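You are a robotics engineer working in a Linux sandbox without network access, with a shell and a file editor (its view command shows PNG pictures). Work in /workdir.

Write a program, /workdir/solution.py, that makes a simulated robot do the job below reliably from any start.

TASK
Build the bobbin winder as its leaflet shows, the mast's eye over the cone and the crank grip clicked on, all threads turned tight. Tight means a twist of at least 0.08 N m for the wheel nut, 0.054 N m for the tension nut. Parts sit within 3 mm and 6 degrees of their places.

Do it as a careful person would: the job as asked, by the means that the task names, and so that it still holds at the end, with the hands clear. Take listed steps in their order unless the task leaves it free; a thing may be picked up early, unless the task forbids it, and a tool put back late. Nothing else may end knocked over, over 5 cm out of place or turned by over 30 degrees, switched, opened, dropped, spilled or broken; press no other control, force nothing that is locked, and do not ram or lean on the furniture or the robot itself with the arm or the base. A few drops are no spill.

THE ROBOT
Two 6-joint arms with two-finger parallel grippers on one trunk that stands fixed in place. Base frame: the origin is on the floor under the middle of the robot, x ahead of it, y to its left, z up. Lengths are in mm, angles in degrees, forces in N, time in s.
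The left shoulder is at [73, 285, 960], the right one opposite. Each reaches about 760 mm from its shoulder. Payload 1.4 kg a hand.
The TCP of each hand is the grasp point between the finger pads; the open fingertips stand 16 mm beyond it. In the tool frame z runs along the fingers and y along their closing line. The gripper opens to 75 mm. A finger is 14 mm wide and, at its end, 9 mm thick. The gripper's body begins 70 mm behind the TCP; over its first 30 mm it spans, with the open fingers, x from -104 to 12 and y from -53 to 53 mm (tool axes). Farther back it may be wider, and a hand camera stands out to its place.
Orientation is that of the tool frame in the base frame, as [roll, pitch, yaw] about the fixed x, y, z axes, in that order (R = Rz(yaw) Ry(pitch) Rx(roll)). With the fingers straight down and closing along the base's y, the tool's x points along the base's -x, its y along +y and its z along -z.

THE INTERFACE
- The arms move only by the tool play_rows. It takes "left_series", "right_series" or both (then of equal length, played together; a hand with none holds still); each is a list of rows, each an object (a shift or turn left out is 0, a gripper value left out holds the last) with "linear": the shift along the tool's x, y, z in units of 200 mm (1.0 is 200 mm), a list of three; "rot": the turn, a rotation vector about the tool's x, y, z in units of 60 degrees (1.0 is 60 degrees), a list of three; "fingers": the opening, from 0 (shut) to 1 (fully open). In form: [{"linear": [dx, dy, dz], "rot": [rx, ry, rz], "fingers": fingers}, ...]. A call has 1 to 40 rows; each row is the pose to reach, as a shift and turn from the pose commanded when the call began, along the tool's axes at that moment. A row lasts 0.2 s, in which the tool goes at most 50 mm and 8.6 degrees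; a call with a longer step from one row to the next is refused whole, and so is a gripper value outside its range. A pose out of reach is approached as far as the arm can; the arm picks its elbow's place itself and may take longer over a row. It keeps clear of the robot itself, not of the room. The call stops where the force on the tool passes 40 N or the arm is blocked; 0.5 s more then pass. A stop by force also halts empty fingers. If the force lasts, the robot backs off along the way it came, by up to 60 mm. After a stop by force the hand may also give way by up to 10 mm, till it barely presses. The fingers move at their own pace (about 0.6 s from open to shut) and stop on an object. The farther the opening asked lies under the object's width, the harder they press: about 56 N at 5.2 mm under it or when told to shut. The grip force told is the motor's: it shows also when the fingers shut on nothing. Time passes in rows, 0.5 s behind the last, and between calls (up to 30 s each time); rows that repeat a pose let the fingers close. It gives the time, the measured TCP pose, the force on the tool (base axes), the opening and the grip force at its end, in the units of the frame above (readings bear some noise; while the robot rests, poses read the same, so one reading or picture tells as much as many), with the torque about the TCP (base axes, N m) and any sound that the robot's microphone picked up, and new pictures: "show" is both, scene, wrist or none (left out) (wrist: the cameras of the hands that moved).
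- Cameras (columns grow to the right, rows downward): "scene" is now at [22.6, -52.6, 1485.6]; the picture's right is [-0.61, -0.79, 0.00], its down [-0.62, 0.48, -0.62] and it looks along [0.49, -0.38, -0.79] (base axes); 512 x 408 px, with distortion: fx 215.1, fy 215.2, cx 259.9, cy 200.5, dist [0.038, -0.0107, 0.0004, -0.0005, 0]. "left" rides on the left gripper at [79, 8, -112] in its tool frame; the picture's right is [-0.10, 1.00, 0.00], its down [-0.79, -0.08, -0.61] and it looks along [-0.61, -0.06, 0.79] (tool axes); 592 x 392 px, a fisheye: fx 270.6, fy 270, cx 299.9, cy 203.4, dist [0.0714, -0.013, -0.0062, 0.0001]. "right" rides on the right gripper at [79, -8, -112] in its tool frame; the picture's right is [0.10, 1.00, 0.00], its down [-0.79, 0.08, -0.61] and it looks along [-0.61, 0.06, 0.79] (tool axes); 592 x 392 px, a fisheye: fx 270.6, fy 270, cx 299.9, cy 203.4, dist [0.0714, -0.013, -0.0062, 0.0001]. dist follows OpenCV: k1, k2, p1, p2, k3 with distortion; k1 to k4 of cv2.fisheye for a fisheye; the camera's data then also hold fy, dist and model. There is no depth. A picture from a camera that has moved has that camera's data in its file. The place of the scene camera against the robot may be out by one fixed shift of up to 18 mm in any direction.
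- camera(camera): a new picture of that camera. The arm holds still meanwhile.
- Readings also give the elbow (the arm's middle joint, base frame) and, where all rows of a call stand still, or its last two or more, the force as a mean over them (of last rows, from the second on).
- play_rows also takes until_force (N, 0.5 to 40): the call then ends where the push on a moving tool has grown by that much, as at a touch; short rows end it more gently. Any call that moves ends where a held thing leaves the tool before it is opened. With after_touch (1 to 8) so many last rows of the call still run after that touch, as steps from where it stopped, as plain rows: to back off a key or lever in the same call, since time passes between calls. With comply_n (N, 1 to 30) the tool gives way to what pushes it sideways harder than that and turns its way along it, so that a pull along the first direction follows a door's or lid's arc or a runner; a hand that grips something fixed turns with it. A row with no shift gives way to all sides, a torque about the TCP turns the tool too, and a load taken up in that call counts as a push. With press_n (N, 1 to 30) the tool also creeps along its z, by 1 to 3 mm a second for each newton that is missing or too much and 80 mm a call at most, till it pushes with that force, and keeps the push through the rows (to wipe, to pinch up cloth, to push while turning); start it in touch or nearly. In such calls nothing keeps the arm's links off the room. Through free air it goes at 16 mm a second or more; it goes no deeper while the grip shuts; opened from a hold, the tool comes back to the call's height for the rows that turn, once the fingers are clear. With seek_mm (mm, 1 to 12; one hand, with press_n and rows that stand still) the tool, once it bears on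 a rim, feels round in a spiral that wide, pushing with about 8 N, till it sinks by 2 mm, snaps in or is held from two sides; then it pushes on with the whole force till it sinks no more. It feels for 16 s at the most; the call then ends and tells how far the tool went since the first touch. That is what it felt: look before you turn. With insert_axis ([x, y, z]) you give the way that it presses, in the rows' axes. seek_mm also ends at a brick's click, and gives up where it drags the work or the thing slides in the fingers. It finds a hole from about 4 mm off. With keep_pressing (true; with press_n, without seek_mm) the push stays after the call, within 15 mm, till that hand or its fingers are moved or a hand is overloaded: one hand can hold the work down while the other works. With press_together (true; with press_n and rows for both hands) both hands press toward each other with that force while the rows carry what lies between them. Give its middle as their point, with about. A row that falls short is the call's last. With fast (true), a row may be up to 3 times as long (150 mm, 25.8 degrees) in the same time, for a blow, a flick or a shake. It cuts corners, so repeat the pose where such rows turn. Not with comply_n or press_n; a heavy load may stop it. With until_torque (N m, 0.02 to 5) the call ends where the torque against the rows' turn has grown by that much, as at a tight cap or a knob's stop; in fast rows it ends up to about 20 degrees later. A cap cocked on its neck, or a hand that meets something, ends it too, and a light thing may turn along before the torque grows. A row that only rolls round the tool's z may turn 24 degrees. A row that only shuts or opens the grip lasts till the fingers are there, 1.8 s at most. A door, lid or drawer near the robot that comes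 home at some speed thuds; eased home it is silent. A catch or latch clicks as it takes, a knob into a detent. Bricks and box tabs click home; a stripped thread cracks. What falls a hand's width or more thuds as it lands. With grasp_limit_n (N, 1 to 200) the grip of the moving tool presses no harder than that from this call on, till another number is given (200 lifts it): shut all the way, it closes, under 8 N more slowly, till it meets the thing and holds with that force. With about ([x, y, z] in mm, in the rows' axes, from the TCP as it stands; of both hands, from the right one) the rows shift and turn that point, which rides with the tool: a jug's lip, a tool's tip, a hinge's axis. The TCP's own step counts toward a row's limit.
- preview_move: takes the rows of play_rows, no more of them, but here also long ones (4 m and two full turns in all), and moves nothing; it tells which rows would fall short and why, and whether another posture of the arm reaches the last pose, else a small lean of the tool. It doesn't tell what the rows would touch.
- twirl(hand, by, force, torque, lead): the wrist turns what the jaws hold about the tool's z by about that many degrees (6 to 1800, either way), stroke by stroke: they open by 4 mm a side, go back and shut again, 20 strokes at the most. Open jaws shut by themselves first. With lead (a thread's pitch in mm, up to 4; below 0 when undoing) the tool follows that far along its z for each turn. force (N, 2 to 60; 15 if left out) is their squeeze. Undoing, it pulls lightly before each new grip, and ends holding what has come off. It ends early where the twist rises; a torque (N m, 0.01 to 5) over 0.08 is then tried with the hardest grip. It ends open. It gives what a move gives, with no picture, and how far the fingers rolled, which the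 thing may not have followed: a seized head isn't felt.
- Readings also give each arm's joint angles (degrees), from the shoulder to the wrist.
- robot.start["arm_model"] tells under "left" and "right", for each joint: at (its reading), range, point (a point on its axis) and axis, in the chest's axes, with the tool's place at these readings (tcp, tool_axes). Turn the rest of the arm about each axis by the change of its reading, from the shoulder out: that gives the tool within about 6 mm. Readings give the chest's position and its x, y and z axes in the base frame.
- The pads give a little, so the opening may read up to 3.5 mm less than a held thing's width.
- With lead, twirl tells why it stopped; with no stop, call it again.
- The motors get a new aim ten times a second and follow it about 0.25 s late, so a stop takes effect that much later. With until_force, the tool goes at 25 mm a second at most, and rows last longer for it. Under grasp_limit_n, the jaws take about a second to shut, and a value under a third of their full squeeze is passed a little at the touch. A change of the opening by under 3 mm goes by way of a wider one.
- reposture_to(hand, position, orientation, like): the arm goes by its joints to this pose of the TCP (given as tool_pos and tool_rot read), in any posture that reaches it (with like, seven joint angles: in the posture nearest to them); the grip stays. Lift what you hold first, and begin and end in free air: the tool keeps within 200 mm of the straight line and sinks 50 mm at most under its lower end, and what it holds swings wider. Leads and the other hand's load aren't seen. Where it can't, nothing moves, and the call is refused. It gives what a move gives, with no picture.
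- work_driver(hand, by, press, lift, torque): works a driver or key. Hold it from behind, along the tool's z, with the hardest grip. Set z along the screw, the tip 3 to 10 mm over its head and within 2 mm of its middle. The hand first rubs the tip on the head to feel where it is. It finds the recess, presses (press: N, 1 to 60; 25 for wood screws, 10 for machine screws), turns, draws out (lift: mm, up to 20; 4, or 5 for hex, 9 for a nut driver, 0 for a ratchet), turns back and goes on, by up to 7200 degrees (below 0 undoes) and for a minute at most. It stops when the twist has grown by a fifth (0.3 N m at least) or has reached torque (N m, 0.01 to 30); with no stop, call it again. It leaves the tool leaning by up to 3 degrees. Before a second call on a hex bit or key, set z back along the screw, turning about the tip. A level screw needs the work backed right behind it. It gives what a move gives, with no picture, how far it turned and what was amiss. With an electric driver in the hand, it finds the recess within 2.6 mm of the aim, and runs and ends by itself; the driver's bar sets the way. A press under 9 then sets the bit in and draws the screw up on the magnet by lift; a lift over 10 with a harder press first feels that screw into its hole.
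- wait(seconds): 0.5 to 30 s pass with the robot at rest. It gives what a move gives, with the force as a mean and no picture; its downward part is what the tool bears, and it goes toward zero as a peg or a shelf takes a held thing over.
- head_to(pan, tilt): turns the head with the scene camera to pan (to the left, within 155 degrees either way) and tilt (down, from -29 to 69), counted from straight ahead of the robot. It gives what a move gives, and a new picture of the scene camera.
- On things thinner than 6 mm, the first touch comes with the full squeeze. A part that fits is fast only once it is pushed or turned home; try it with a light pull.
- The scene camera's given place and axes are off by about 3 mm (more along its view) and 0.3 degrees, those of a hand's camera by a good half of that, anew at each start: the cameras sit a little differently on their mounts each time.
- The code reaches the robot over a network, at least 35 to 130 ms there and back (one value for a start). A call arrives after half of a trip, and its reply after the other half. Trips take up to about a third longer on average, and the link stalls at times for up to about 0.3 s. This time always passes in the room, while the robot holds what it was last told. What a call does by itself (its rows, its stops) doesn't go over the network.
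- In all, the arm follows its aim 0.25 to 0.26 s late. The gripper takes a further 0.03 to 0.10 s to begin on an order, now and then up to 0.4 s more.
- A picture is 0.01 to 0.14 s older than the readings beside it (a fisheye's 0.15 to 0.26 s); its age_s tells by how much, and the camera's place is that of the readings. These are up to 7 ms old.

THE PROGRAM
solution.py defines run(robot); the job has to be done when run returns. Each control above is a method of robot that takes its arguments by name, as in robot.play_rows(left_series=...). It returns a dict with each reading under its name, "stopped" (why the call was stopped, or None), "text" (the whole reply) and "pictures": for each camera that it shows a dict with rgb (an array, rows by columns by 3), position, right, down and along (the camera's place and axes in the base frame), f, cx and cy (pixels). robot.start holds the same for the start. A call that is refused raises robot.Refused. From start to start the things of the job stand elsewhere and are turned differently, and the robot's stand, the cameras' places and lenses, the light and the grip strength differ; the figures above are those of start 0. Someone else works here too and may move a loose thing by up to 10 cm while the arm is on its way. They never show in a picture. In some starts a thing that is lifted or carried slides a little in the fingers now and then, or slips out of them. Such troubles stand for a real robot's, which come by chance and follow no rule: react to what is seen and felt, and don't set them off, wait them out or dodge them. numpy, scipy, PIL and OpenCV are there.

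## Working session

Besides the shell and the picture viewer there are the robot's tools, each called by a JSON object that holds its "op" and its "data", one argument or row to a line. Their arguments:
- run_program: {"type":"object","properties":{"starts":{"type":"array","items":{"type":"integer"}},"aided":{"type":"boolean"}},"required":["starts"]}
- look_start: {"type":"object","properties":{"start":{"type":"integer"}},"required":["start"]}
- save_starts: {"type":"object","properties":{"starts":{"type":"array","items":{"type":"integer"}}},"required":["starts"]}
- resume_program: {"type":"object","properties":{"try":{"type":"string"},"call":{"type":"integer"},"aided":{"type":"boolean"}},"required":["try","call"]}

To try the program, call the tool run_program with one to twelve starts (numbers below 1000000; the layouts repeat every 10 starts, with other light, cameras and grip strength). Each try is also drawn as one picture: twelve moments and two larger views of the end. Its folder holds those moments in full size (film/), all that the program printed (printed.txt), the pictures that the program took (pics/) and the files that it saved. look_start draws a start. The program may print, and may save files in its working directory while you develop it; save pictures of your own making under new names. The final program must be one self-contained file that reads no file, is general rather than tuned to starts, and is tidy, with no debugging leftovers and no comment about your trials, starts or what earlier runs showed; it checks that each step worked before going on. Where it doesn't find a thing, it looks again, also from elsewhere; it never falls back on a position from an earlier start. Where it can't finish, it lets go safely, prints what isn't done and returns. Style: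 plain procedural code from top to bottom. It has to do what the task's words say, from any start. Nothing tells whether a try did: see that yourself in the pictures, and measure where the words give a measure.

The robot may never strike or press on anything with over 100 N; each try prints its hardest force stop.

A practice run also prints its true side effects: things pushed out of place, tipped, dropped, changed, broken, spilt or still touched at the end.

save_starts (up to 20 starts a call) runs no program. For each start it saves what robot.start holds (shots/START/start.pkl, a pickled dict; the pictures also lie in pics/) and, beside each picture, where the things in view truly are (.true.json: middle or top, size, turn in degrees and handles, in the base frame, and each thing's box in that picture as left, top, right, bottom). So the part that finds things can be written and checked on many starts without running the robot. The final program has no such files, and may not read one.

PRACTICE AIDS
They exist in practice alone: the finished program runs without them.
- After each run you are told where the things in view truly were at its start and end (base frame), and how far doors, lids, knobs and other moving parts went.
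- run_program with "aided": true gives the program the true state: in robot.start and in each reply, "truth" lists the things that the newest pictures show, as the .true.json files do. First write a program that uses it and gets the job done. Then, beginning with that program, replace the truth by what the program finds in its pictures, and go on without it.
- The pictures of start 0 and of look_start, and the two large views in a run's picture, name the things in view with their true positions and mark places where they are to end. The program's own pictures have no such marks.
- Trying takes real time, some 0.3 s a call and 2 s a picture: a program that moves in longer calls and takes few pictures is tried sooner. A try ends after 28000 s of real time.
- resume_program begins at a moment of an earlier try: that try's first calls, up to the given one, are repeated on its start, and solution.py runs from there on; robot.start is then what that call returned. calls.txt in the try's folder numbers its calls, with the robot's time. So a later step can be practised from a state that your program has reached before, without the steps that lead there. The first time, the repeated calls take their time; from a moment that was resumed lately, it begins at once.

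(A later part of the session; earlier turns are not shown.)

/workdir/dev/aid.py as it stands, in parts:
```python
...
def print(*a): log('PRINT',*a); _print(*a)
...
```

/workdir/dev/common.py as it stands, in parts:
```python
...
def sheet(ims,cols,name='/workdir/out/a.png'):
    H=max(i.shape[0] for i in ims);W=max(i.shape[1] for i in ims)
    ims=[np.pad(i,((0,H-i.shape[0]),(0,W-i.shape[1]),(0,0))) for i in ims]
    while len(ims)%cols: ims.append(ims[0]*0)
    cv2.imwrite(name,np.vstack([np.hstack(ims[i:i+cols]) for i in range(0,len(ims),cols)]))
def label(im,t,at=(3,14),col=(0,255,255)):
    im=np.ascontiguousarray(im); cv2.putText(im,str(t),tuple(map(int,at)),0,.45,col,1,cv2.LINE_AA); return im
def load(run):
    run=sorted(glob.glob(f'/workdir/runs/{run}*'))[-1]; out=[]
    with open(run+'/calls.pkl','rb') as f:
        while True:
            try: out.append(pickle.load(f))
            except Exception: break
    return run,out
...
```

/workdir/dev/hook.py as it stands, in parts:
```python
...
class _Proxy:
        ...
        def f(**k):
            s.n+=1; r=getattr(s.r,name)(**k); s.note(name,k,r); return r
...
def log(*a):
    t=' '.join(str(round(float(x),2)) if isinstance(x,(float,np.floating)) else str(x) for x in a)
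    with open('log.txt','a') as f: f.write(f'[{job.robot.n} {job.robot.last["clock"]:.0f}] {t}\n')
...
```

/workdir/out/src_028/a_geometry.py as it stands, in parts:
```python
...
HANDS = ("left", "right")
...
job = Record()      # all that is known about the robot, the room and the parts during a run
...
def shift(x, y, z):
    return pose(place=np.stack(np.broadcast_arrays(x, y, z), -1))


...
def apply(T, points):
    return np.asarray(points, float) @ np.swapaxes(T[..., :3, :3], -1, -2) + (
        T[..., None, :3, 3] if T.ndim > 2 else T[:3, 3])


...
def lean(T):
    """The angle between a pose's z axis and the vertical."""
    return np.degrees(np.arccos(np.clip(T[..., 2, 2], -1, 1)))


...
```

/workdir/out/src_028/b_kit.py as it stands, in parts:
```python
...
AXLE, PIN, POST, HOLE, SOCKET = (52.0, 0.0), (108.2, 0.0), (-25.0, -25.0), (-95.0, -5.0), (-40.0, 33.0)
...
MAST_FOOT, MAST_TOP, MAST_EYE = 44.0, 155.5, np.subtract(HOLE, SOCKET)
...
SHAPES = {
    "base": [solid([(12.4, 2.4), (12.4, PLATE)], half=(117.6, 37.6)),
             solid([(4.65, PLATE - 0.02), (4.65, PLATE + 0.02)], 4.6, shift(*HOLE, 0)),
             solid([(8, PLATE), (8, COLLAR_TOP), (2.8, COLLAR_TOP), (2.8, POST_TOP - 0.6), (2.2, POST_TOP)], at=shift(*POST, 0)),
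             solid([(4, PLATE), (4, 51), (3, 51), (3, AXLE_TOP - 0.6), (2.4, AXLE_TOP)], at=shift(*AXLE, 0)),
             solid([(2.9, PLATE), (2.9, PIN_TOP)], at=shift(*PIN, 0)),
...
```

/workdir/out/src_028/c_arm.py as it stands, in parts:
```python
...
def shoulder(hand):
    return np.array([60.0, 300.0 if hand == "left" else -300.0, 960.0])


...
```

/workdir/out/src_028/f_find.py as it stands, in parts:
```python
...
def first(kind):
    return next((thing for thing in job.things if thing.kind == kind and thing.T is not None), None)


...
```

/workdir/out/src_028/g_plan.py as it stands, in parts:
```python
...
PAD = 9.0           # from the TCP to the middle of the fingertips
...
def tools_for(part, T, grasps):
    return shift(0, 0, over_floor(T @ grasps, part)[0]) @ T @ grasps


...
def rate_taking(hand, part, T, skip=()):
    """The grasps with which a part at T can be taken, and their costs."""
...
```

View /workdir/out/a.png

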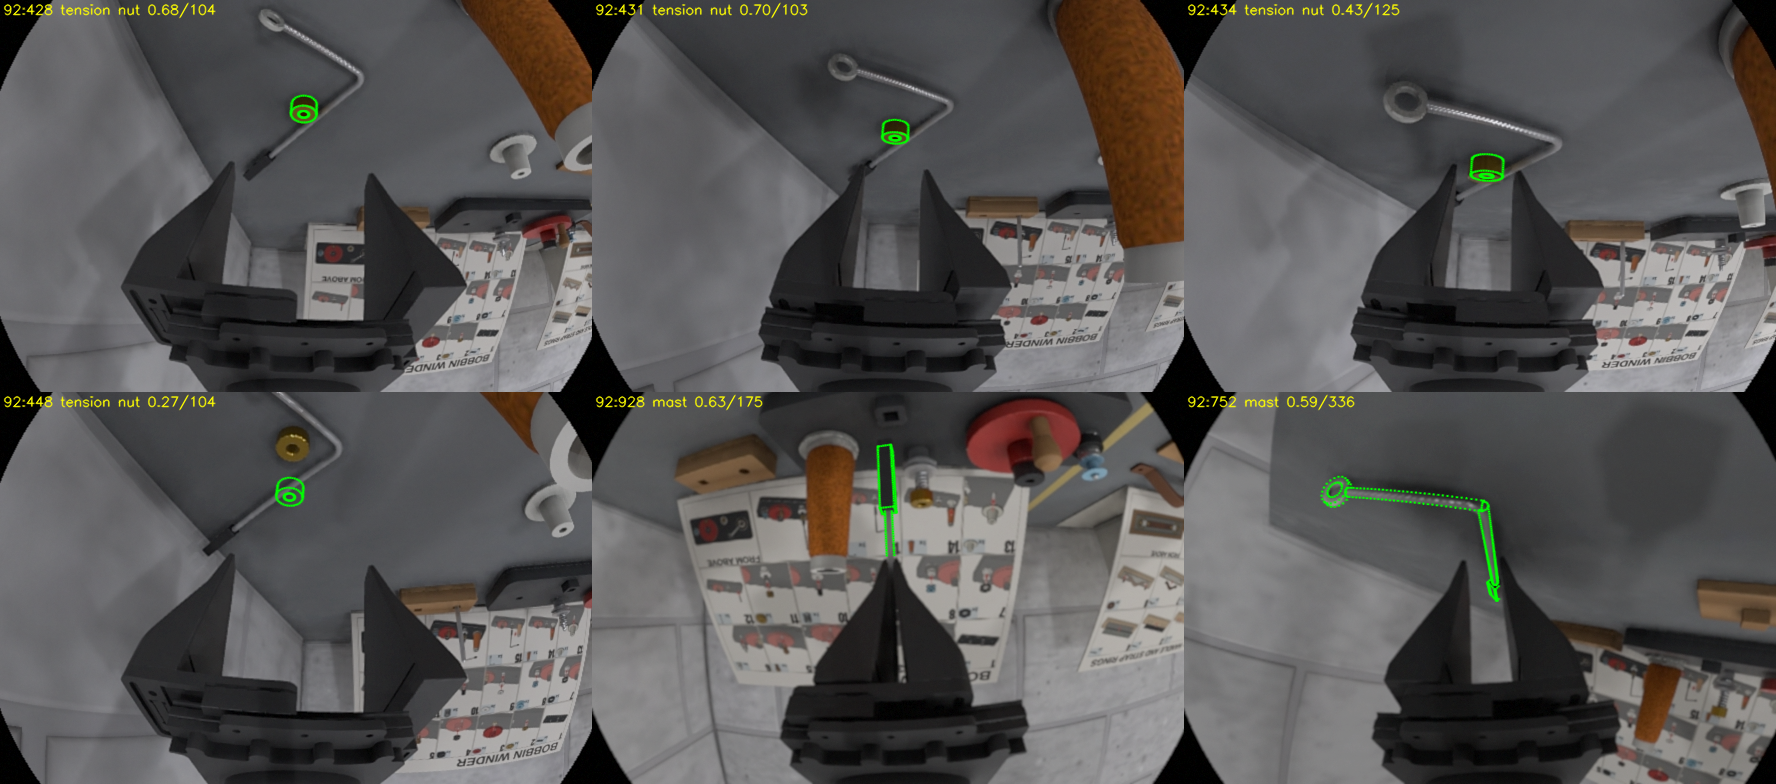

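```bash
cd /workdir; cat dev/l5.py; cat dev/seattest.py | head -60; cat dev/build.sh; cat dev/plantest.py; cat dev/aid.py
```

```text
exec(open('/workdir/dev/seattest.py').read().split("if __name__")[0])
r=sys.argv[1]; n=int(sys.argv[2])
run,L=load(r); state(run,n)
st,_=pickle.load(open(f'{run}/ckpt_{n}.pkl','rb')); job.arms=st['arms']; job.sightings=st['sightings']
mast=[t for t in job.things if t.kind=='mast'][0]
print('bench',job.bench[:3,3],heading(job.bench[:3,0]),'wall',job.wall,'leaflet',(inv(job.bench)@job.leaflet)[:3,3])
for t in job.things: print(t.kind, None if t.T is None else (t.T[:3,3].round(0), (inv(job.bench)@t.T)[:3,3].round(0), round(lean(t.T))), t.seat is not None)
print(apply(mast.T,[(0,0,0),(0,0,MAST_TOP),(*MAST_EYE,MAST_TOP)]), truth(L,n+9,'thread mast'))
for h in HANDS:
    g,c=rate_taking(h,mast,mast.T); print(h,len(g),c[:5])
    for skip in ('block','board','base'):
        g,c=rate_taking(h,mast,mast.T,[first(skip)]); print('  skip',skip,len(g),c[:3])
for h in HANDS:
    g,c=rate_taking(h,mast,mast.T)
    for gg,cc in list(zip(g,c))[:5]:
        T=tools_for(mast,mast.T,gg); print(h,cc,'pad',apply(gg,(0,0,PAD)),'lean',lean(T),'q',joints_for(h,T),'room',room_in_joints(h,joints_for(h,T)),over_floor(mast.T@gg,mast))
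pl=rate_carrying(mast,mast.T,free_places(mast,60)); print([round(p.cost) for p in pl[:10] if p.cost<1e4])
print(job.arms['left'].fault,job.arms['right'].fault)
print(apply(free_places(mast,8).poses,[(*MAST_EYE,MAST_TOP)])[:,0,2])
for k in range(4):
    job.sightings=job.sightings[:-1]; t0=time.time(); d=plan_detour(mast,goal_of(STEPS[-1],mast)); print(d and (d.hand,d.cost,d.onward,apply(d.to,(*MAST_EYE,MAST_TOP)),apply(d.grasp,(0,0,PAD))),time.time()-t0)
exec(open('/workdir/dev/common.py').read())
def state(run,n):
    f=[f for f in sorted(glob.glob(run+'/ckpt_*'),key=lambda f:int(f.split('_')[-1][:-4])) if int(f.split('_')[-1][:-4])<=n][-1]
    st,_=pickle.load(open(f,'rb')); job.base=st['base']; job.things=st['things']; job.sightings=[]; job.rng=np.random.default_rng(0); job.unknown=[]
    for k in ('bench','leaflet','wall','room'): setattr(job,k,st[k])
    for t in job.things: t.shape=SHAPES[t.kind]; t.missed=[]
    job.attempt=0
def truth(L,n,name):
    e=[e for e in L if e[0]=='call' and e[1]<=n and any(t['name']==name for t in e[4].get('truth',[]))][-1]; t=[t for t in e[4]['truth'] if t['name']==name][0]
    return t
def tb(L,n,name):
    b=truth(L,n,'winder base'); B=shift(*b['centre'][:2],TABLE)@turn('z',b['yaw']); t=truth(L,n,name); return apply(inv(B),t['centre']).round(1),t['tilt']
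if __name__=='__main__':
  ims=[]
  for r,lo,hi in (('025_start70',1141,1150),('025_start78',1418,1426)):
    run,L=load(r); state(run,lo); ns=[e[1] for e in L if e[0]=='view' and lo<=e[1]<=hi]; print(r,ns,tb(L,ns[-1],'thread mast'))
    mast=[t for t in job.things if t.kind=='mast'][0]
    for k in range(len(ns)):
        vs=[get_view(run,L,n) for n in ns[k:]+ns[:k]]; it=iter(vs[1:]+vs+vs)
        look_at=lambda *a,**k: next(it)
        def find_again(t): raise Trouble('x')
        mast.T=job.base.T@shift(*SOCKET,6); views=[vs[0]]; ok=is_seated(mast,STEPS[-1],views); print('  ',ns[k],ok,len(views),step_of(shift(*-np.r_[SOCKET,6])@mast.seat).round(1))
        im=canvas(vs[0],1.5,.8); draw(im,vs[0],mast.shape,mast.T,1.5,r=9); ims.append(label(im,ns[k]))
    vs=[get_view(run,L,n) for n in ns[-2:]]; it=iter(vs); print('  eye',eye_is_over_cone(mast))
  sheet(ims[:6],2)
#!/bin/sh
# usage: build.sh [experiment file]; "final" leaves the hook out
cd /workdir
if [ "$1" = final ]; then cat src/*.py > solution.py; else cat src/*.py dev/hook.py dev/aid.py $1 > solution.py; fi
python -m py_compile solution.py && wc -l solution.py
exec(open('/workdir/dev/common.py').read())
S={**pickle.load(open('out/state30.pkl','rb')),**pickle.load(open('out/state35.pkl','rb'))}
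def tl(T): return int(round((180-lean(T))*np.sign(-T[2,0])))
def desc(p,T): return f"{p.hand[0]}{p.cost:.0f} t{tl(T@p.grasp)}/{tl(p.to@p.grasp)}" if p.cost<1e4 else 'inf'
for s in map(int,sys.argv[1:]):
    t0=time.time(); job.things,bench,leaflet,wall,fm=S[s]; job.base=job.things[0]; job.unknown=[]; job.sightings=[]; set_room(bench,leaflet,wall,7.)
    [setattr(t,"missed",[]) or setattr(t,"wrong_yaws",[]) or setattr(t,"shape",SHAPES[t.kind]) for t in job.things]; job.arms={h:Record(fault=USUAL_FAULT,mount=m,holds=None) for h,(f,m) in fm.items()}; txt=''
    for st in STEPS:
        part=next(t for t in job.things if t.kind==st.kind and t.seat is None); txt+=f' | {st.kind}:'
        for it in range(5):
            goal=goal_of(st,part); h=hindrance(part)
            if h: 
                d=plan_detour(h,None); txt+=f' ASIDE {h.kind} '+(desc(d,h.T) if d else 'NONE')
                if d: h.T=d.to; continue
            p=rate_carrying(part,part.T,goal)[0]
            if p.cost>40 and part.seat is None:
                d=plan_detour(part,goal)
                if d and d.cost+d.onward+5<p.cost: txt+=f' ({p.cost:.0f}) VIA '+desc(d,part.T); part.T=d.to; continue
            txt+=' '+desc(p,part.T); part.T=p.to; part.seat=inv(job.base.T)@p.to
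            if st.twist and p.cost<1e4:
                c=rate_putting(p.hand,part,p.grasp[None],goal)[0]; txt+=f' range{10*(c<c.min()+25).sum()}'
            if st.kind=='mast' and abs(heading(part.seat[:3,0]))>5: txt+=f' yaw{heading(part.seat[:3,0]):.0f}'; continue
            break
    print(s,f'{time.time()-t0:.0f}s',txt,flush=True)
NAMES={'washer':'thrust washer','wheel':'drive wheel','wheel nut':'wheel nut','crank grip':'crank grip','spindle':'winder spindle','tyre':'rubber tyre','bobbin':'plastic bobbin','disc':'tension disc0','disc2':'tension disc1','spring':'tension spring','tension nut':'tension nut','rod':'cone rod','seat':'cone seat','cone':'winding cone'}
def true_base():
    b=job.robot.truth.get('winder base'); return b and shift(*b['centre'][:2],TABLE)@turn('z',b['yaw'])
def true_of(part,origin=None):
    if true_base() is None or where(part) is None: return None
    n=NAMES.get(part.kind,'thread mast').rstrip('0'); off=true_base()@inv(job.base.T); p=apply(off,where(part)[:3,3])
    ts=[t for t in job.robot.newest if t['name']==n]
    if not ts: return None
    t=min(ts,key=lambda t:norm(np.array(t['centre'])-p)); c=apply(inv(true_base()),t['centre'])
    c=c-[0,0,t['size'][2]/2] if part.kind!='mast' else c-(inv(job.base.T)@where(part))[:3,:3]@[-29,-20.5,79]
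    return np.r_[c-(0 if origin is None else origin),t['tilt']].round(1)
def inb(T): return (inv(job.base.T)@T)[:3,3]
def tl(T): return int(round((180-lean(T))*np.sign(-T[2,0])))
def wrapf(name,after=None,before=None):
    f=globals()[name]
    def g(*a,**k):
        if before: before(*a,**k)
        r=f(*a,**k)
        if after: after(r,*a,**k)
        return r
    globals()[name]=g
def caller(n=3): return _sys._getframe(n).f_code.co_name
def _m(r,w,touching=False):
    part=w.part
    log('  touch' if touching else '  near',r.round(1),'true',true_of(part,inb(mouth_of(w.step))),'slip',step_of(inv(part.grasped)@part.in_hand)[3:].round(1),'sc',job.hs,job.bs,*(['SLID',part.slid] if part.slid else []))
wrapf('measure',_m)
wrapf('sight_held',lambda r,*a,**k:setattr(job,'hs',round(r.score,2)))
wrapf('sight_base',lambda r,*a,**k:setattr(job,'bs',round(r.score,2)))
wrapf('pick',lambda r,hand,part,G,lift=True:log(' picked w',job.arms[hand].width,'sc',getattr(job,'hs',0),'slip',step_of(inv(part.grasped)@part.in_hand).round(1),'err',true_of(part,inb(where(part))),*(['SLID',part.slid] if part.slid else [])),lambda hand,part,G,lift=True:log(' pick',part.kind,hand,'tilt',tl(part.T@G),'at',G[:3,3].round(0)))
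def _ft(r,view,thing,search=0.):
    if caller(3)=='approach' or caller(4)=='inspect': log('  see',thing.kind,'pick' if caller(3)=='approach' else 'insp',r.score,r.colour,(r.T-thing.T)[:3,3].round(1))
wrapf('fit_thing',_ft)
wrapf('find',lambda r,views,th:log(' find',th.kind,r,len(views),true_of(th,inb(th.T)) if r else ''))
wrapf('inspect_mast',lambda r,m,h:log(' inspect mast',r,true_of(m,inb(m.T))))
wrapf('find_again',None,lambda th:log(' FIND AGAIN',th.kind))
wrapf('lay_down',lambda r,hand,part,T:log(' laid',part.kind,T[:3,3].round(0),'err',true_of(part,inb(T))))
wrapf('is_seated',lambda r,part,step,views:log(' seated',r,len(views),'seen',None if part.T is None else (inb(part.T)-inb(mouth_of(step))-[0,0,step.rest-step.mouth]).round(1),'true',true_of(part,inb(mouth_of(step))+[0,0,step.rest-step.mouth])))
wrapf('lower_cone',lambda r,w:log('  cone lowered',r))
wrapf('sight_rod',lambda r,v:log('   rod top',(inb(first('rod').T@shift(0,0,85))-[*HOLE,91]).round(1),'true',true_of(first('rod'),np.array([*HOLE,6]))))
_call0=call
def call(control,**k):
    try: return _call0(control,**k)
    except Trouble as t: log('  REFUSED',t); raise
def _tk0(hand): job.tk=(job.arms[hand].q,job.robot.last['clock'])
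def _tk1(r,hand):
    d=job.arms[hand].q-job.tk[0]
    if abs(d).max()>0.35: log('  takeover moved',d.round(1),job.robot.last['clock']-job.tk[1])
wrapf('take_over',_tk1,_tk0)
wrapf('plan_work',lambda w,*a:log(' work yaw',w.yaw,'stroke',w.stroke,'tilt',tl(tool_over(w,UP))))
wrapf('sight_crank',lambda r,v,a:log('   crank',r,heading(first('wheel').seat[:3,0])))
wrapf('eye_is_over_cone',lambda r,m:log(' eye',r,heading(m.seat[:3,0])))
wrapf('has_entered',lambda r,w:log('  in?',r,foot_of(w).round(1)))
wrapf('rub',lambda r,w,m,rad,*a:log('  rub',np.round(m[:2],1),rad,foot_of(w).round(1)))
wrapf('lower',lambda r,w:log('  lowered',r))
wrapf('catches',lambda r,w,m:log('  catches',r))
wrapf('withdraw',None,lambda w:log('  withdraw'))
wrapf('bear_down',lambda r,w,n:log('  push',n,foot_of(w).round(1)))
def _o(r,w,place,to,*a,**k):
    if to>0: log('  stroke',round(turned_by(w)),'M',r[w.hand+'_moment'][2],'w',job.arms[w.hand].width,'z',foot_of(w)[2],'STOP' if r['stopped'] else '')
wrapf('swing',_o)
def _c(r,control,**k):
    s=[l for l in sounds() if l.strip() and 'picture' not in l]
    if r.get('stopped') and 'until_torque' not in k or any(w in r['text'] for w in ('click','thud','crack','heard','sound')): log('  TEXT',r.get('stopped'),s)
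wrapf('call',_c)
def _sr(views):
    for h in HANDS: log(h,job.arms[h].fault.round(1),sum(s.hand==h and s.site is not None for s in job.sightings))
    if true_base() is not None: log('base off',step_of(inv(true_base())@job.base.T),'wall',job.wall)
wrapf('survey_room',_sr)
wrapf('find_parts',lambda r,v:checkpoint('survey'))
wrapf('fit_on',lambda r,part,step:log('RESULT',step.kind,r,'cpu',int(_time.process_time())),lambda part,step:log('STEP',step.kind,job.attempt))
wrapf('do_step',lambda r,step:checkpoint(step.kind))
_print=print
def print(*a): log('PRINT',*a); _print(*a)
_QUIET|={'<listcomp>'}
_fit2=fit
def _sv(r,view,part,touching=False): save('fit',view.n,part.kind,r.T,r.T,r.score,r.count,view.T,[])
wrapf('sight_held',_sv)
```

```bash
cd /workdir; cat src/f_find.py | sed -n 1,110p; grep -n "^def " src/f_find.py; cat dev/hook.py
```

```text
# ------------------------------------------------------------------ finding the parts

def on_bench(points, margin=0.0):
    """Which points lie over the part of the bench where the winder's parts can be."""
    x, y = np.moveaxis(apply(inv(job.bench), points)[..., :2], -1, 0)
    return (x > -430 + margin) & (x < 200) & (y > margin - job.wall) & (y < 160 - margin) & (
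        apply(inv(job.leaflet), points)[..., 0] < 200 * (y < (inv(job.bench) @ job.leaflet)[1, 3] - LEAFLET_WIDTH / 2) - margin)


def tints(view):
    """For each pixel, how much lighter, redder and yellower than the table it is."""
    if not hasattr(view, "tints"):
        r, g, b = np.moveaxis(np.log(view.rgb.astype(np.float32) + 10), 2, 0)
        image = np.dstack([(r + g + b) / 3, r - g, g - b])
        uv = np.stack(np.meshgrid(np.arange(4, image.shape[1], 8.0), np.arange(4, image.shape[0], 8.0)), -1)
        table = shown(view, uv) & on_bench(at_height(view, uv, TABLE), 15).reshape(uv.shape[:2])
        cells = sample(image, uv)
        usual = np.median(cells[table if table.sum() > 20 else shown(view, uv)], 0)
        plain = (table & np.all(abs(cells - usual) < (0.35, 0.06, 0.06), -1)).astype(np.float32)
        light = cv2.GaussianBlur(plain * (cells[..., 0] - usual[0]), (0, 0), 4) / (cv2.GaussianBlur(plain, (0, 0), 4) + 0.02)
        view.tints = image - usual
        view.tints[..., 0] -= cv2.resize(light, image.shape[1::-1])
    return view.tints


def silhouette(view, shape, T, cover):
    """Pixels that a shape at T covers, and the solids in cover leave open."""
    corners = pixels(view, np.vstack([apply(s.T, np.array([(x, y, z) for x in (-1, 1) for y in (-1, 1) for z in s.z[[0, -1]]])
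                                            * np.r_[s.half + s.r.max(), 1]) for s in placed(shape, T)]))
    low, high = corners.min(0), corners.max(0)
    step = max(np.sqrt(np.prod(high - low) / 500), 0.7)
    uv = np.stack(np.meshgrid(np.arange(low[0], high[0], step), np.arange(low[1], high[1], step)), -1).reshape(-1, 2)
    uv = uv[shown(view, uv)] if len(uv) else uv
    if len(uv) < 10:
        return uv[:0]
    eye, along = view.T[:3, 3], rays(view, uv)
    covered = np.any([hides(s, eye + 1000 * along, eye) for s in placed(shape, T)], 0)
    for s in cover:
        covered &= ~hides(s, eye + (norm(T[:3, 3] - eye) - 12) * along, eye)
    return uv[covered]


def likeness(tint, kind):
    """How well pixels match the colour of this kind of thing, from 0 to 1."""
    light, red, yellow = LOOKS[kind]
    hue = np.exp(-0.5 * ((tint[..., 1] - red) ** 2 + (tint[..., 2] - yellow) ** 2) / (0.05 + 0.22 * np.hypot(red, yellow)) ** 2)
    return hue * np.clip(tint[..., 0] / light, 0, 1) if light else hue


def sharpness(view, points):
    """How well a picture shows these points; zero where it doesn't."""
    eye = view.T[:3, 3]
    over_trunk = eye[0] + (points[..., 0] - eye[0]) * (eye[2] - 855) / (eye[2] - points[..., 2]) < 172
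    return shown(view, pixels(view, points)) * ~(over_trunk & (eye[2] > 855)) * (200 / norm(points - eye, axis=-1)) ** 3


def best_views(views, point, count):
    rated = sorted(((sharpness(view, point + [(0, 0, 0), (12, 0, 0), (-12, 0, 0), (0, 12, 0), (0, -12, 0)]).min(), i)
                    for i, view in enumerate(views)), reverse=True)
    return [views[i] for rate, i in rated[:count] if rate > 0.15 * rated[0][0]]


def blur_of(view, thing):
    """The doubt about the camera's own pose, as it bears on a thing in the picture."""
    return np.diag(np.repeat([0.3, 0.5 + norm(thing.T[:3, 3] - view.T[:3, 3]) / 200], 3) ** 2)


def fit_thing(view, thing, search=0.0):
    cover = others(thing, thing.T[:3, 3])
    found = fit(view, thing.shape, thing.T, thing.doubt + blur_of(view, thing), search, cover)
    covered = silhouette(view, thing.shape, found.T, cover)
    found.colour = likeness(sample(tints(view), covered), thing.kind).mean() if len(covered) else 0.0
    found.good = found.score > 0.42 and found.colour > 0.15
    return found


def sight(view, thing, search=0.0):
    """Fits a thing in a picture; a good fit corrects its pose and narrows the doubt about it."""
    found, blur = fit_thing(view, thing, search), blur_of(view, thing)
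    if found.good:
        weight = found.info - found.info @ np.linalg.solve(found.info + inv(blur), found.info)
        thing.T = thing.T @ motion(thing.doubt @ np.linalg.solve(thing.doubt + blur, step_of(inv(thing.T) @ found.T)))
        thing.doubt = inv(inv(thing.doubt) + weight)
    return found


def suppose(thing, T, across, tipping=0.3, high=0.3):
    """Takes a thing to be at T, give or take so many mm across, degrees of tipping and mm in height."""
    round_ = lean(T) < 20 and thing.kind not in ("board", "block", "wheel", "mast")
    frame = np.kron(np.eye(2), T[:3, :3])
    thing.T, thing.doubt = T, frame.T @ np.diag(np.square([tipping, tipping, 0.3 if round_ else 3, across, across, high])) @ frame


def middle_of(thing):
    return apply(thing.T, (-12, -8, 90) if thing.kind == "mast" else (0, 0, thing.shape[0].z[-1] / 2))


CELL = 2.0
BENCH_GRID = np.stack(np.meshgrid(np.arange(-450, 200, CELL), np.arange(-640, 180, CELL), [0], indexing="ij"), -1)[:, :, 0]


def bench_map(views, kind, height):
    """Points of the bench at this height, and how much all pictures together show this kind's colour there."""
    points = apply(job.bench, BENCH_GRID + height * UP)
    total, weights = np.zeros(points.shape[:2]), np.full(points.shape[:2], 0.01)
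    for view in views:
        if height not in view.maps:
            view.maps[height] = pixels(view, points).astype(np.float32), sharpness(view, points).astype(np.float16)
5:def on_bench(points, margin=0.0):
12:def tints(view):
28:def silhouette(view, shape, T, cover):
45:def likeness(tint, kind):
52:def sharpness(view, points):
59:def best_views(views, point, count):
65:def blur_of(view, thing):
70:def fit_thing(view, thing, search=0.0):
79:def sight(view, thing, search=0.0):
89:def suppose(thing, T, across, tipping=0.3, high=0.3):
96:def middle_of(thing):
104:def bench_map(views, kind, height):
117:def patches(views, kind, height, half, radius, count, taken):
138:def judge(views, thing, search):
144:def upright(thing):
148:def first(kind):
152:def turn_to_crank(views, wheel, within=180):
170:def guess_upright(views, thing):
190:def guess_rod(views, rod):
201:def ridge(views, starts, ends, radius):
216:def rate_mast(views, poses):
226:def polish_mast(views, mast, T):
242:def guess_mast(views, mast):
260:def guesses_about(views, thing):
267:def find(views, thing):
290:def find_parts(views):

# ---- dev only
import pickle as _pk, time as _time, sys as _sys, traceback as _tb, os as _os
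np.set_printoptions(precision=2,suppress=True,linewidth=200)
class _Proxy:
    def __init__(s,robot): s.r=robot; s.start=robot.start; s.Refused=robot.Refused; s.n=0; s.f=open('calls.pkl','wb'); s.truth={}; s.note('start',{},robot.start); s.last=robot.start
    def note(s,name,k,r):
        if r.get('truth'): s.newest=r['truth']
        for t in r.get('truth',[]):
            key=t['name']
            if key=='tension disc':
                ds=[k_ for k_ in s.truth if k_.startswith(key)]; near=[k_ for k_ in ds if norm(np.subtract(s.truth[k_]['centre'],t['centre']))<5]
                key=near[0] if near else key+str(len(ds))
            s.truth[key]=t
        rr=dict(r); rr['pictures']={c:{a:b for a,b in p.items() if a!='rgb'} for c,p in r.get('pictures',{}).items()}
        _pk.dump(('call',s.n,name,k,rr),s.f); s.f.flush(); s.last=r if 'clock' in r else s.last
    def __getattr__(s,name):
        def f(**k):
            s.n+=1; r=getattr(s.r,name)(**k); s.note(name,k,r); return r
        return f
def log(*a):
    t=' '.join(str(round(float(x),2)) if isinstance(x,(float,np.floating)) else str(x) for x in a)
    with open('log.txt','a') as f: f.write(f'[{job.robot.n} {job.robot.last["clock"]:.0f}] {t}\n')
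def save(*a): _pk.dump(a,job.robot.f); job.robot.f.flush()
_view_of=view_of
def view_of(picture,hand=None):
    v=_view_of(picture,hand); v.n=job.robot.n; save('view',v.n,{k:x for k,x in vars(v).items() if k not in('rgb','open','slopes','maps','tints')},{h:(a.fault,a.mount) for h,a in job.arms.items()}); return v
_fit=fit
def fit(view,shape,T,spread,search=0.,cover=(),guesses=(np.eye(4),)):
    f=_fit(view,shape,T,spread,search,cover,guesses); name=[k for k,x in SHAPES.items() if x is shape]; f.name=name
    if _sys._getframe(1).f_code.co_name not in _QUIET: save('fit',view.n,name[0] if name else shape,T,f.T,f.score,f.count,view.T,list(cover))
    return f
_QUIET=set()
def checkpoint(tag):
    log('CHECKPOINT',tag); st={k:v for k,v in vars(job).items() if k not in('robot',)}
    _pk.dump((st,job.robot.truth),open(f'ckpt_{job.robot.n}.pkl','wb'))
def restore(robot,path):
    st,truth=_pk.load(open(path,'rb')); vars(job).clear(); vars(job).update(st); job.robot=robot; robot.truth=truth; robot.n=int(path.split('_')[-1][:-4]); robot.newest=[]
    for t in job.things:
        if t.kind in SHAPES and not getattr(t,'own_shape',False): t.shape=SHAPES[t.kind]
_run=globals().get('run')
def run(robot):
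    p=_Proxy(robot); job.robot=p; t0=_time.process_time()
    try: (globals().get('main') or _run)(p)
    except Exception: log(_tb.format_exc()); print(_tb.format_exc()[-400:])
    log('END cpu',_time.process_time()-t0)
def sounds(): return [l for l in job.robot.last['text'].split(chr(10)) if not l.startswith(('left','right','chest','head','clock'))]
def resume(robot,run,n):
    restore(robot,_glob.glob(f'/workdir/runs/{run}_*/ckpt_{n}.pkl')[0]); r=robot.wait(seconds=0.5); was={h:a.q for h,a in job.arms.items()}; note_readings(r)
    for h in HANDS:
        if abs(was[h]-job.arms[h].q).max()>0.3: log('resume differs',h,job.arms[h].q-was[h]); take_over(h)
import glob as _glob
```

```bash
cd /workdir; cat dev/common.py; for s in 90 91 92 93 94 95 96 97 98 99; do echo == $s; awk '/STEP mast/{p=1} p' runs/028_start$s/log.txt | grep -E "STEP| pick |PRINT|laid|work yaw|RESULT" | cut -c1-130 | head -14; done
```

```text
import sys,glob,pickle,time,os
for f in sorted(glob.glob('/workdir/src/*.py')): exec(compile(open(f).read(),f,'exec'),globals())
np.set_printoptions(precision=2,suppress=True,linewidth=200)
def canvas(view,sc=2,g=.7):
    im=cv2.resize(view.rgb[...,::-1],None,fx=sc,fy=sc,interpolation=cv2.INTER_CUBIC); return (255*(im/255.)**g).astype(np.uint8)
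def dots(im,uv,sc,col=(0,255,0),r=12):
    for p in np.reshape(uv,(-1,2)):
        if abs(p).max()<2000: cv2.circle(im,tuple(np.round(((p+.5)*sc-.5)*16).astype(int)),r,col,-1,cv2.LINE_AA,4)
def draw(im,view,shape,T,sc,col=(0,255,0),cover=(),r=12): dots(im,visible_edges(view,shape,T,cover)[1],sc,col,r)
def sheet(ims,cols,name='/workdir/out/a.png'):
    H=max(i.shape[0] for i in ims);W=max(i.shape[1] for i in ims)
    ims=[np.pad(i,((0,H-i.shape[0]),(0,W-i.shape[1]),(0,0))) for i in ims]
    while len(ims)%cols: ims.append(ims[0]*0)
    cv2.imwrite(name,np.vstack([np.hstack(ims[i:i+cols]) for i in range(0,len(ims),cols)]))
def label(im,t,at=(3,14),col=(0,255,255)):
    im=np.ascontiguousarray(im); cv2.putText(im,str(t),tuple(map(int,at)),0,.45,col,1,cv2.LINE_AA); return im
def load(run):
    run=sorted(glob.glob(f'/workdir/runs/{run}*'))[-1]; out=[]
    with open(run+'/calls.pkl','rb') as f:
        while True:
            try: out.append(pickle.load(f))
            except Exception: break
    return run,out
def get_view(run,L,n,hand=None):
    v=[e for e in L if e[0]=='view' and e[1]==n and (hand is None or e[2]['hand']==hand)][-1]; d=v[2]; cam=d['hand'] or 'scene'
    ns=[e[1] for e in L if e[0]=='call' and cam in e[4]['pictures']]; fs=sorted(glob.glob(f'{run}/pics/*_{cam}.png'),key=lambda f:int(os.path.basename(f).split('_')[0]))
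    pic=dict([e for e in L if e[0]=='call' and e[1]==n][0][4]['pictures'][cam]); pic['rgb']=cv2.imread(fs[ns.index(n)-len(ns)])[...,::-1].copy()
    job.arms={h:Record(fault=f if len(f)==14 else np.r_[f+np.r_[0,-1.7,1.5,-1.4,np.zeros(8)],0,0],mount=m,q=d.get('q'),play=d.get('play'),width=d.get('width'),holds=None) for h,(f,m) in v[3].items()}
    view=view_of(pic,d['hand']); view.n=n; return view
def reading(r,h): return pose(Rotation.from_euler('xyz',r[h+'_tool_rot'],degrees=True).as_matrix(),r[h+'_tool_pos'])
def crop(v,shape,T,p,half=13,size=220,raw=False,cover=(),more=()):
    c=pixels(v,apply(T,p)); d=norm(apply(T,p)-v.T[:3,3]); hp=half*270/d; sc=size/2/hp
    M=np.array([[sc,0,size/2-sc*c[0]],[0,sc,size/2-sc*c[1]]]); im=cv2.warpAffine(v.rgb[...,::-1],M,(size,size),flags=cv2.INTER_CUBIC).astype(float)
    lo,hi=np.percentile(im,[1,98]); im=(255*np.clip((im-lo*.6)/(hi-lo*.6+1),0,1)**.8).astype(np.uint8)
    if not raw:
        for (sh,TT,cv),col in zip([(shape,T,cover)]+list(more),[(0,0,255),(0,255,0),(255,255,0),(255,0,255)]*9):
            for u in visible_edges(v,sh,TT,cv)[1]:
                if abs(M@np.r_[u,1]).max()<2000: cv2.circle(im,tuple(np.round((M@np.r_[u,1])*16).astype(int)),13,col,-1,cv2.LINE_AA,4)
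    return im[::-1,::-1].copy()
def dimfit(make,P,free,items,spread,iters=4,prior=1.5):
    """items: records with view,T,cover. Gauss-Newton on the shape's numbers with poses free."""
    from scipy.spatial import cKDTree
    P=dict(P); P0=dict(P)
    for it in range(iters):
        H=np.eye(len(free))/prior**2; g=np.array([(P0[k]-P[k])/prior**2 for k in free]); sc=[]
        for m in items:
            v=m.view; T0=getattr(m,'T0',m.T); f=fit_edges(v,lambda at:visible_edges(v,make(P),at,m.cover),m.T,spread,(3,2,2),T0); m.T=f.T; m.score=f.score; sc.append(f.score)
            E,uv,nn=visible_edges(v,make(P),m.T,m.cover)
            if len(E)<10: continue
            reach=3 if it<iters-2 else 2
            off,con=nearest_edges(v.rgb.astype(np.float32),uv,nn,reach); w=np.clip(con/.06,0,1)**2/(1+(off/(.3*reach+.2))**2)**2*E[:,9]
            moved=project(v,apply(inv(v.T)@m.T,E[:,:3]+.05*np.eye(3)[:,None])); sl=np.sum((moved-uv)*nn,-1).T/.05
            Jp=np.column_stack([np.radians(np.cross(E[:,:3],sl)),sl]); Jd=[]
            for k in free:
                E2=outline(v,make({**P,k:P[k]+.05}),m.T); d,i=cKDTree(np.c_[E2[:,:3],E2[:,6:9]*2]).query(np.c_[E[:,:3],E[:,6:9]*2]); dd=E2[i,:3]-E[:,:3]; dd-=np.sum(dd*E[:,3:6],1,keepdims=True)*E[:,3:6]
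                Jd.append(np.where(norm(dd,axis=1)<.08,np.sum(dd*sl,1)/.05,0))
            Jd=np.array(Jd).T; A=Jp.T@(Jp*w[:,None])+np.diag(1/np.square(spread)); B=Jp.T@(Jd*w[:,None])
            H+=Jd.T@(Jd*w[:,None])-B.T@np.linalg.solve(A,B); g+=Jd.T@(w*off)-B.T@np.linalg.solve(A,Jp.T@(w*off)-step_of(inv(T0)@m.T)/np.square(spread))
        st=np.linalg.solve(H,g)
        for k,s in zip(free,st): P[k]+=float(np.clip(1.3*s,-1,1))
    print('score',np.round(np.mean(sc),3),len(items),{k:(round(P[k],2),round(float(s),2)) for k,s in zip(free,np.sqrt(np.diag(inv(H))))})
    return P
def plot(series,W=330,H=330,title=''):
    im=np.full((H,W,3),255,np.uint8); P=np.vstack([np.c_[x,y] for x,y in series]); lo,hi=P.min(0),P.max(0); hi=np.maximum(hi,lo+1e-6)
    f=lambda p:np.c_[20+(p[:,0]-lo[0])/(hi[0]-lo[0])*(W-30),H-20-(p[:,1]-lo[1])/(hi[1]-lo[1])*(H-40)].astype(np.int32)
    for v in (0,):
        cv2.polylines(im,[f(np.array([[lo[0],v],[hi[0],v]])),f(np.array([[v,lo[1]],[v,hi[1]]]))],False,(200,200,200))
    for (x,y),c in zip(series,[(200,0,0),(0,0,200),(0,150,0),(150,0,150),(0,130,200)]*5):
        u=f(np.c_[x,y]); cv2.polylines(im,[u],False,c,1,cv2.LINE_AA)
        for p in u: cv2.circle(im,tuple(map(int,p)),2,c,-1)
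    return label(im,f'{title} x {lo[0]:.1f}..{hi[0]:.1f} y {lo[1]:.2f}..{hi[1]:.2f}',col=(0,0,0))
== 90
[622 1229] STEP mast 0
[631 1247]  pick mast right tilt 12 at [  4.  -8. 105.]
[634 1268]   see mast pick 0.59 0.86 [-3.4  2.6 -0.3]
[636 1271]   see mast pick 0.4 0.91 [-0.   0.2  0.1]
[649 1294]  laid mast [ 401. -489.  746.] err [ 2.2  3.2  0.9 92. ]
[658 1308]  pick mast right tilt -22 at [ 4. -7. 82.]
[661 1317]   see mast pick 0.61 0.9 [-1.  -3.5 -1.3]
[665 1326]   see mast pick 0.56 0.92 [ 0.3 -0.1  1. ]
[670 1333]  work yaw 0.0 stroke 0.0 tilt 69
[713 1441] RESULT mast True cpu 146
== 91
[658 1338] STEP mast 0
[669 1365]  pick mast right tilt -22 at [ 5. -7. 82.]
[674 1382]   see mast pick 0.61 0.89 [-1.2  0.8  0.3]
[677 1388]   see mast pick 0.57 0.85 [-0.1  0.2  1.7]
[682 1396]  work yaw 0.0 stroke 0.0 tilt 70
[701 1435] RESULT mast True cpu 133
== 92
[738 1395] STEP mast 0
[747 1411]  pick mast left tilt 46 at [  5.  -4. 111.]
[750 1420]   see mast pick 0.59 0.87 [-0.5  0.1  0.9]
[752 1424]   see mast pick 0.59 0.79 [-0.   0.7 -0.1]
[755 1429] PRINT Trying the mast again: the fingers missed the mast
[761 1437] STEP mast 1
[770 1452]  pick mast left tilt 46 at [  5.  -4. 111.]
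[773 1475]   see mast pick 0.61 0.87 [ 0.2 -0.4 -0.1]
[776 1480]   see mast pick 0.58 0.84 [ 0.9  0.1 -0.8]
[779 1486] PRINT Trying the mast again: the fingers missed the mast
[785 1494] STEP mast 2
[794 1510]  pick mast right tilt 26 at [-15. -20. 155.]
[799 1539]   see mast pick 0.53 0.87 [-3.6  0.2 -1.5]
[802 1545]   see mast pick 0.6 0.84 [ 0.1 -0.  -1.8]
== 93
[733 1378] STEP mast 0
[742 1394]  pick mast right tilt 39 at [ 4. -6. 52.]
[745 1421]   see mast pick 0.7 0.88 [ 0.8 -1.6  1.8]
[747 1425]   see mast pick 0.61 0.85 [0.4 0.3 0. ]
[760 1448]  laid mast [ 301. -258.  746.] err [-0.3  0.4  0.9 92. ]
[769 1463]  pick mast right tilt -30 at [ 4. -7. 62.]
[772 1471]   see mast pick 0.64 0.9 [-1.4  0.3 -0.1]
[776 1480]   see mast pick 0.66 0.74 [ 0.3 -1.   0.5]
[783 1492]  work yaw -0.0 stroke 0.0 tilt 60
[802 1534] RESULT mast True cpu 148
== 94
[765 1568] STEP mast 0
[776 1590]  pick mast right tilt 11 at [  5.  -7. 130.]
[779 1615]   see mast pick 0.57 0.91 [ 0.7 -3.9  1. ]
[781 1619]   see mast pick 0.63 0.9 [-0.3  0.2 -0.3]
[794 1644]  laid mast [555.  33. 746.] err [ 3.6  5.9  0.9 92. ]
[805 1667]  pick mast left tilt 42 at [  2.  -6. 111.]
[808 1677]   see mast pick 0.6 0.88 [-0.2  1.8  0.8]
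[810 1681]   see mast pick 0.56 0.85 [ 0.1  0.3 -0.1]
[815 1689]  work yaw -0.0 stroke 0.0 tilt -50
[842 1752] RESULT mast True cpu 184
== 95
== 96
[742 1564] STEP mast 0
[753 1585]  pick mast right tilt 53 at [-60. -47. 150.]
[756 1606]   see mast pick 0.61 0.84 [-0.8 -1.6 -0.4]
[760 1615]   see mast pick 0.31 0.87 [ 0.3  0.6 -0.1]
[764 1624] PRINT Trying the mast again: the fingers missed the mast
[772 1639] STEP mast 1
[783 1659]  pick mast right tilt 54 at [-61. -48. 150.]
[786 1677]   see mast pick 0.51 0.84 [-0.9  3.1 -1.4]
[790 1686]   see mast pick 0.67 0.88 [ 0.3  0.2 -0.7]
[794 1695] PRINT Trying the mast again: the fingers missed the mast
[802 1710] STEP mast 2
[813 1730]  pick mast right tilt 54 at [-61. -48. 150.]
[816 1761]   see mast pick 0.44 0.92 [-0.8  3.1 -0.7]
[820 1769]   see mast pick 0.6 0.93 [-0.3 -0.  -0.6]
== 97
[591 1165] STEP mast 0
[600 1180]  pick mast right tilt -3 at [ 4. -8. 77.]
[603 1198]   see mast pick 0.7 0.91 [1.8 0.  2. ]
[605 1201]   see mast pick 0.74 0.93 [ 0.1 -0.   1.7]
[618 1227]  laid mast [ 375. -561.  746.] err [-1.8 -2.8  0.9 92. ]
[627 1242]  pick mast right tilt 43 at [ 5. -5. 64.]
[630 1264]   see mast pick 0.76 0.96 [1.3 1.7 2.2]
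[633 1270]   see mast pick 0.33 0.93 [-0.2 -0.1  0.1]
[638 1278]  work yaw 90.0 stroke 0.0 tilt -50
[656 1320] RESULT mast False cpu 144
[659 1325] STEP mast 1
[659 1325]  pick mast right tilt 49 at [ 4.  6. 86.]
[662 1334]   see mast pick 0.55 0.68 [0.6 0.5 0.1]
[664 1338]   see mast pick 0.66 0.72 [-0.6  0.   0.9]
== 98
[748 1495] STEP mast 0
[757 1515]  pick mast right tilt 27 at [-15. -20. 155.]
[760 1543]   see mast pick 0.64 0.86 [ 0.2  1.4 -0.9]
[762 1546]   see mast pick 0.49 0.83 [-0.3 -0.2 -1.1]
[775 1568]  laid mast [ 463. -296.  746.] err [ -5.   -4.8 -14.3  92. ]
[786 1589]  pick mast right tilt -32 at [ 4. -7. 62.]
[791 1604]   see mast pick 0.77 0.89 [-3.6 -0.3  0.5]
[794 1610]   see mast pick 0.62 0.86 [0.1 0.  0.7]
[799 1618]  work yaw 0.0 stroke 0.0 tilt 60
[823 1666] RESULT mast True cpu 167
== 99
[775 1486] STEP mast 0
[786 1506]  pick mast right tilt 56 at [-64. -44. 156.]
[789 1535]   see mast pick 0.55 0.74 [-2.7 -0.8 -0.8]
[793 1544]   see mast pick 0.41 0.73 [-0.5  0.3 -0.4]
[794 1545] PRINT Trying the mast again: the fingers missed the mast
[802 1560] STEP mast 1
[813 1579]  pick mast right tilt 57 at [-64. -44. 156.]
[816 1609]   see mast pick 0.65 0.75 [-6.6  3.3 -0.5]
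[820 1617]   see mast pick 0.65 0.76 [ 0.3  0.8 -0.4]
[834 1643]  laid mast [ 592. -162.  746.] err [ -7.4 -24.8 -14.3  92. ]
[845 1665]  pick mast left tilt 32 at [  4.  -7. 109.]
[848 1692]   see mast pick 0.64 0.88 [-0.2  0.4 -0.7]
[852 1701]   see mast pick 0.31 0.86 [-0.1 -0.4  0.2]
[865 1723]  laid mast [573. -52. 746.] err [-11.2   7.2 -14.3  92. ]
```

```bash
cd /workdir; cat > dev/mastset.py <<'E'
exec(open('/workdir/dev/common.py').read())
RUNS=['028_start90','028_start91','028_start92','028_start93','028_start94','027_start85','028_start96','028_start97','028_start98','028_start99']
def mast_state(r,tag='cone'):
    run=f'/workdir/runs/{r}'; n=int([l for l in open(run+'/log.txt') if 'CHECKPOINT '+tag in l][-1].split()[0][1:])
    st,_=pickle.load(open(f'{run}/ckpt_{n}.pkl','rb')); vars(job).clear(); vars(job).update(st)
    for t in job.things: t.shape=SHAPES[t.kind]; t.missed=[]; t.wrong_yaws=[]
    job.attempt=0; return first('mast')
def tl(T): return int(round((180-lean(T))*np.sign(-T[2,0])))
def incl(T): return np.degrees(np.arcsin(T[...,2,1]))
def topview(sc=.5,extra=()):
    im=np.full((440,560,3),255,np.uint8); f=lambda p:np.stack([(350-np.asarray(p)[...,1])*sc,(860-np.asarray(p)[...,0])*sc],-1).astype(np.int32)
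    cv2.polylines(im,[f(apply(job.bench,[(-430,0,0),(200,0,0)])),],False,(0,200,230),2); cv2.polylines(im,[f(apply(job.bench,[(-430,-job.wall,0),(200,-job.wall,0)]))],False,(0,0,0),2)
    cv2.polylines(im,[f(apply(job.leaflet,[(0,-208,0),(0,208,0)]))],False,(200,0,0),2)
    for h in HANDS: cv2.circle(im,tuple(map(int,f(shoulder(h)))),10,(0,0,0),1)
    for t in job.things:
        if t.T is None: continue
        if t.kind in ('base','board','block'):
            a,b=t.shape[0].half+t.shape[0].r[0]; cv2.polylines(im,[f(apply(t.T,[(a,b,0),(-a,b,0),(-a,-b,0),(a,-b,0)]))],True,(90,90,90),1)
        elif t.kind=='mast':
            for T,c in [(t.T,(0,0,255)),(job.base.T@shift(*SOCKET,6),(0,150,0))]+[(e,(255,0,255)) for e in extra]: cv2.polylines(im,[f(apply(T,[(0,0,0),(0,0,MAST_TOP),(*MAST_EYE,MAST_TOP)]))],False,c,2)
        else: cv2.circle(im,tuple(map(int,f(t.T[:3,3]))),int(t.shape[0].r.max()*sc)+1,(0,120,255),1)
    return im
if __name__=='__main__':
  ims=[]
  for r in RUNS:
    mast=mast_state(r); ims.append(label(topview(),r,col=(0,0,0))); txt=''
    for h in HANDS:
        g,c=rate_taking(h,mast,mast.T)
        if len(g):
            T=tools_for(mast,mast.T,g); i=abs(incl(T))
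            for lim in (12,25,90):
                k=np.flatnonzero(i<lim)[:1]
                txt+=f' {h[0]}<{lim}:'+(f'{c[k[0]]:.0f} {apply(g[k[0]],(0,0,PAD)).round(0)} t{tl(T[k[0]])} i{i[k[0]]:.0f}' if len(k) else '-')
    print(r,txt)
  sheet(ims,4)
E
python dev/mastset.py
```

```text
028_start90  r<12:4 [  0.   0. 130.] t33 i0 r<25:4 [  0.   0. 130.] t33 i0 r<90:4 [  0.   0. 130.] t33 i0
028_start91  l<12:3 [-0.  0. 80.] t41 i0 l<25:3 [-0.  0. 80.] t41 i0 l<90:3 [-0.  0. 80.] t41 i0 r<12:4 [ 0. -0. 79.] t21 i0 r<25:4 [ 0. -0. 79.] t21 i0 r<90:4 [ 0. -0. 79.] t21 i0
028_start92  l<12:4 [  0.   0. 105.] t41 i0 l<25:4 [  0.   0. 105.] t41 i0 l<90:4 [  0.   0. 105.] t41 i0 r<12:3 [-0.  0. 80.] t31 i0 r<25:3 [-0.  0. 80.] t31 i0 r<90:3 [-0.  0. 80.] t31 i0
028_start93  r<12:3 [ 0.  0. 58.] t39 i0 r<25:3 [ 0.  0. 58.] t39 i0 r<90:3 [ 0.  0. 58.] t39 i0
028_start94  l<12:3 [ 0.  0. 80.] t29 i0 l<25:3 [ 0.  0. 80.] t29 i0 l<90:3 [ 0.  0. 80.] t29 i0 r<12:4 [-15. -10. 155.] t40 i0 r<25:4 [-15. -10. 155.] t40 i0 r<90:4 [-15. -10. 155.] t40 i0
027_start85  l<12:- l<25:- l<90:46 [-58. -40. 156.] t58 i36
028_start96 
028_start97  r<12:4 [ 0.  0. 58.] t28 i0 r<25:4 [ 0.  0. 58.] t28 i0 r<90:4 [ 0.  0. 58.] t28 i0
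028_start98  l<12:5 [ -0.   0. 130.] t41 i0 l<25:5 [ -0.   0. 130.] t41 i0 l<90:5 [ -0.   0. 130.] t41 i0 r<12:3 [ 0.  0. 80.] t31 i0 r<25:3 [ 0.  0. 80.] t31 i0 r<90:3 [ 0.  0. 80.] t31 i0
028_start99  l<12:- l<25:- l<90:38 [-59. -41. 156.] t41 i40 r<12:16 [-57. -39. 156.] t57 i0 r<25:16 [-57. -39. 156.] t57 i0 r<90:16 [-57. -39. 156.] t57 i0
```

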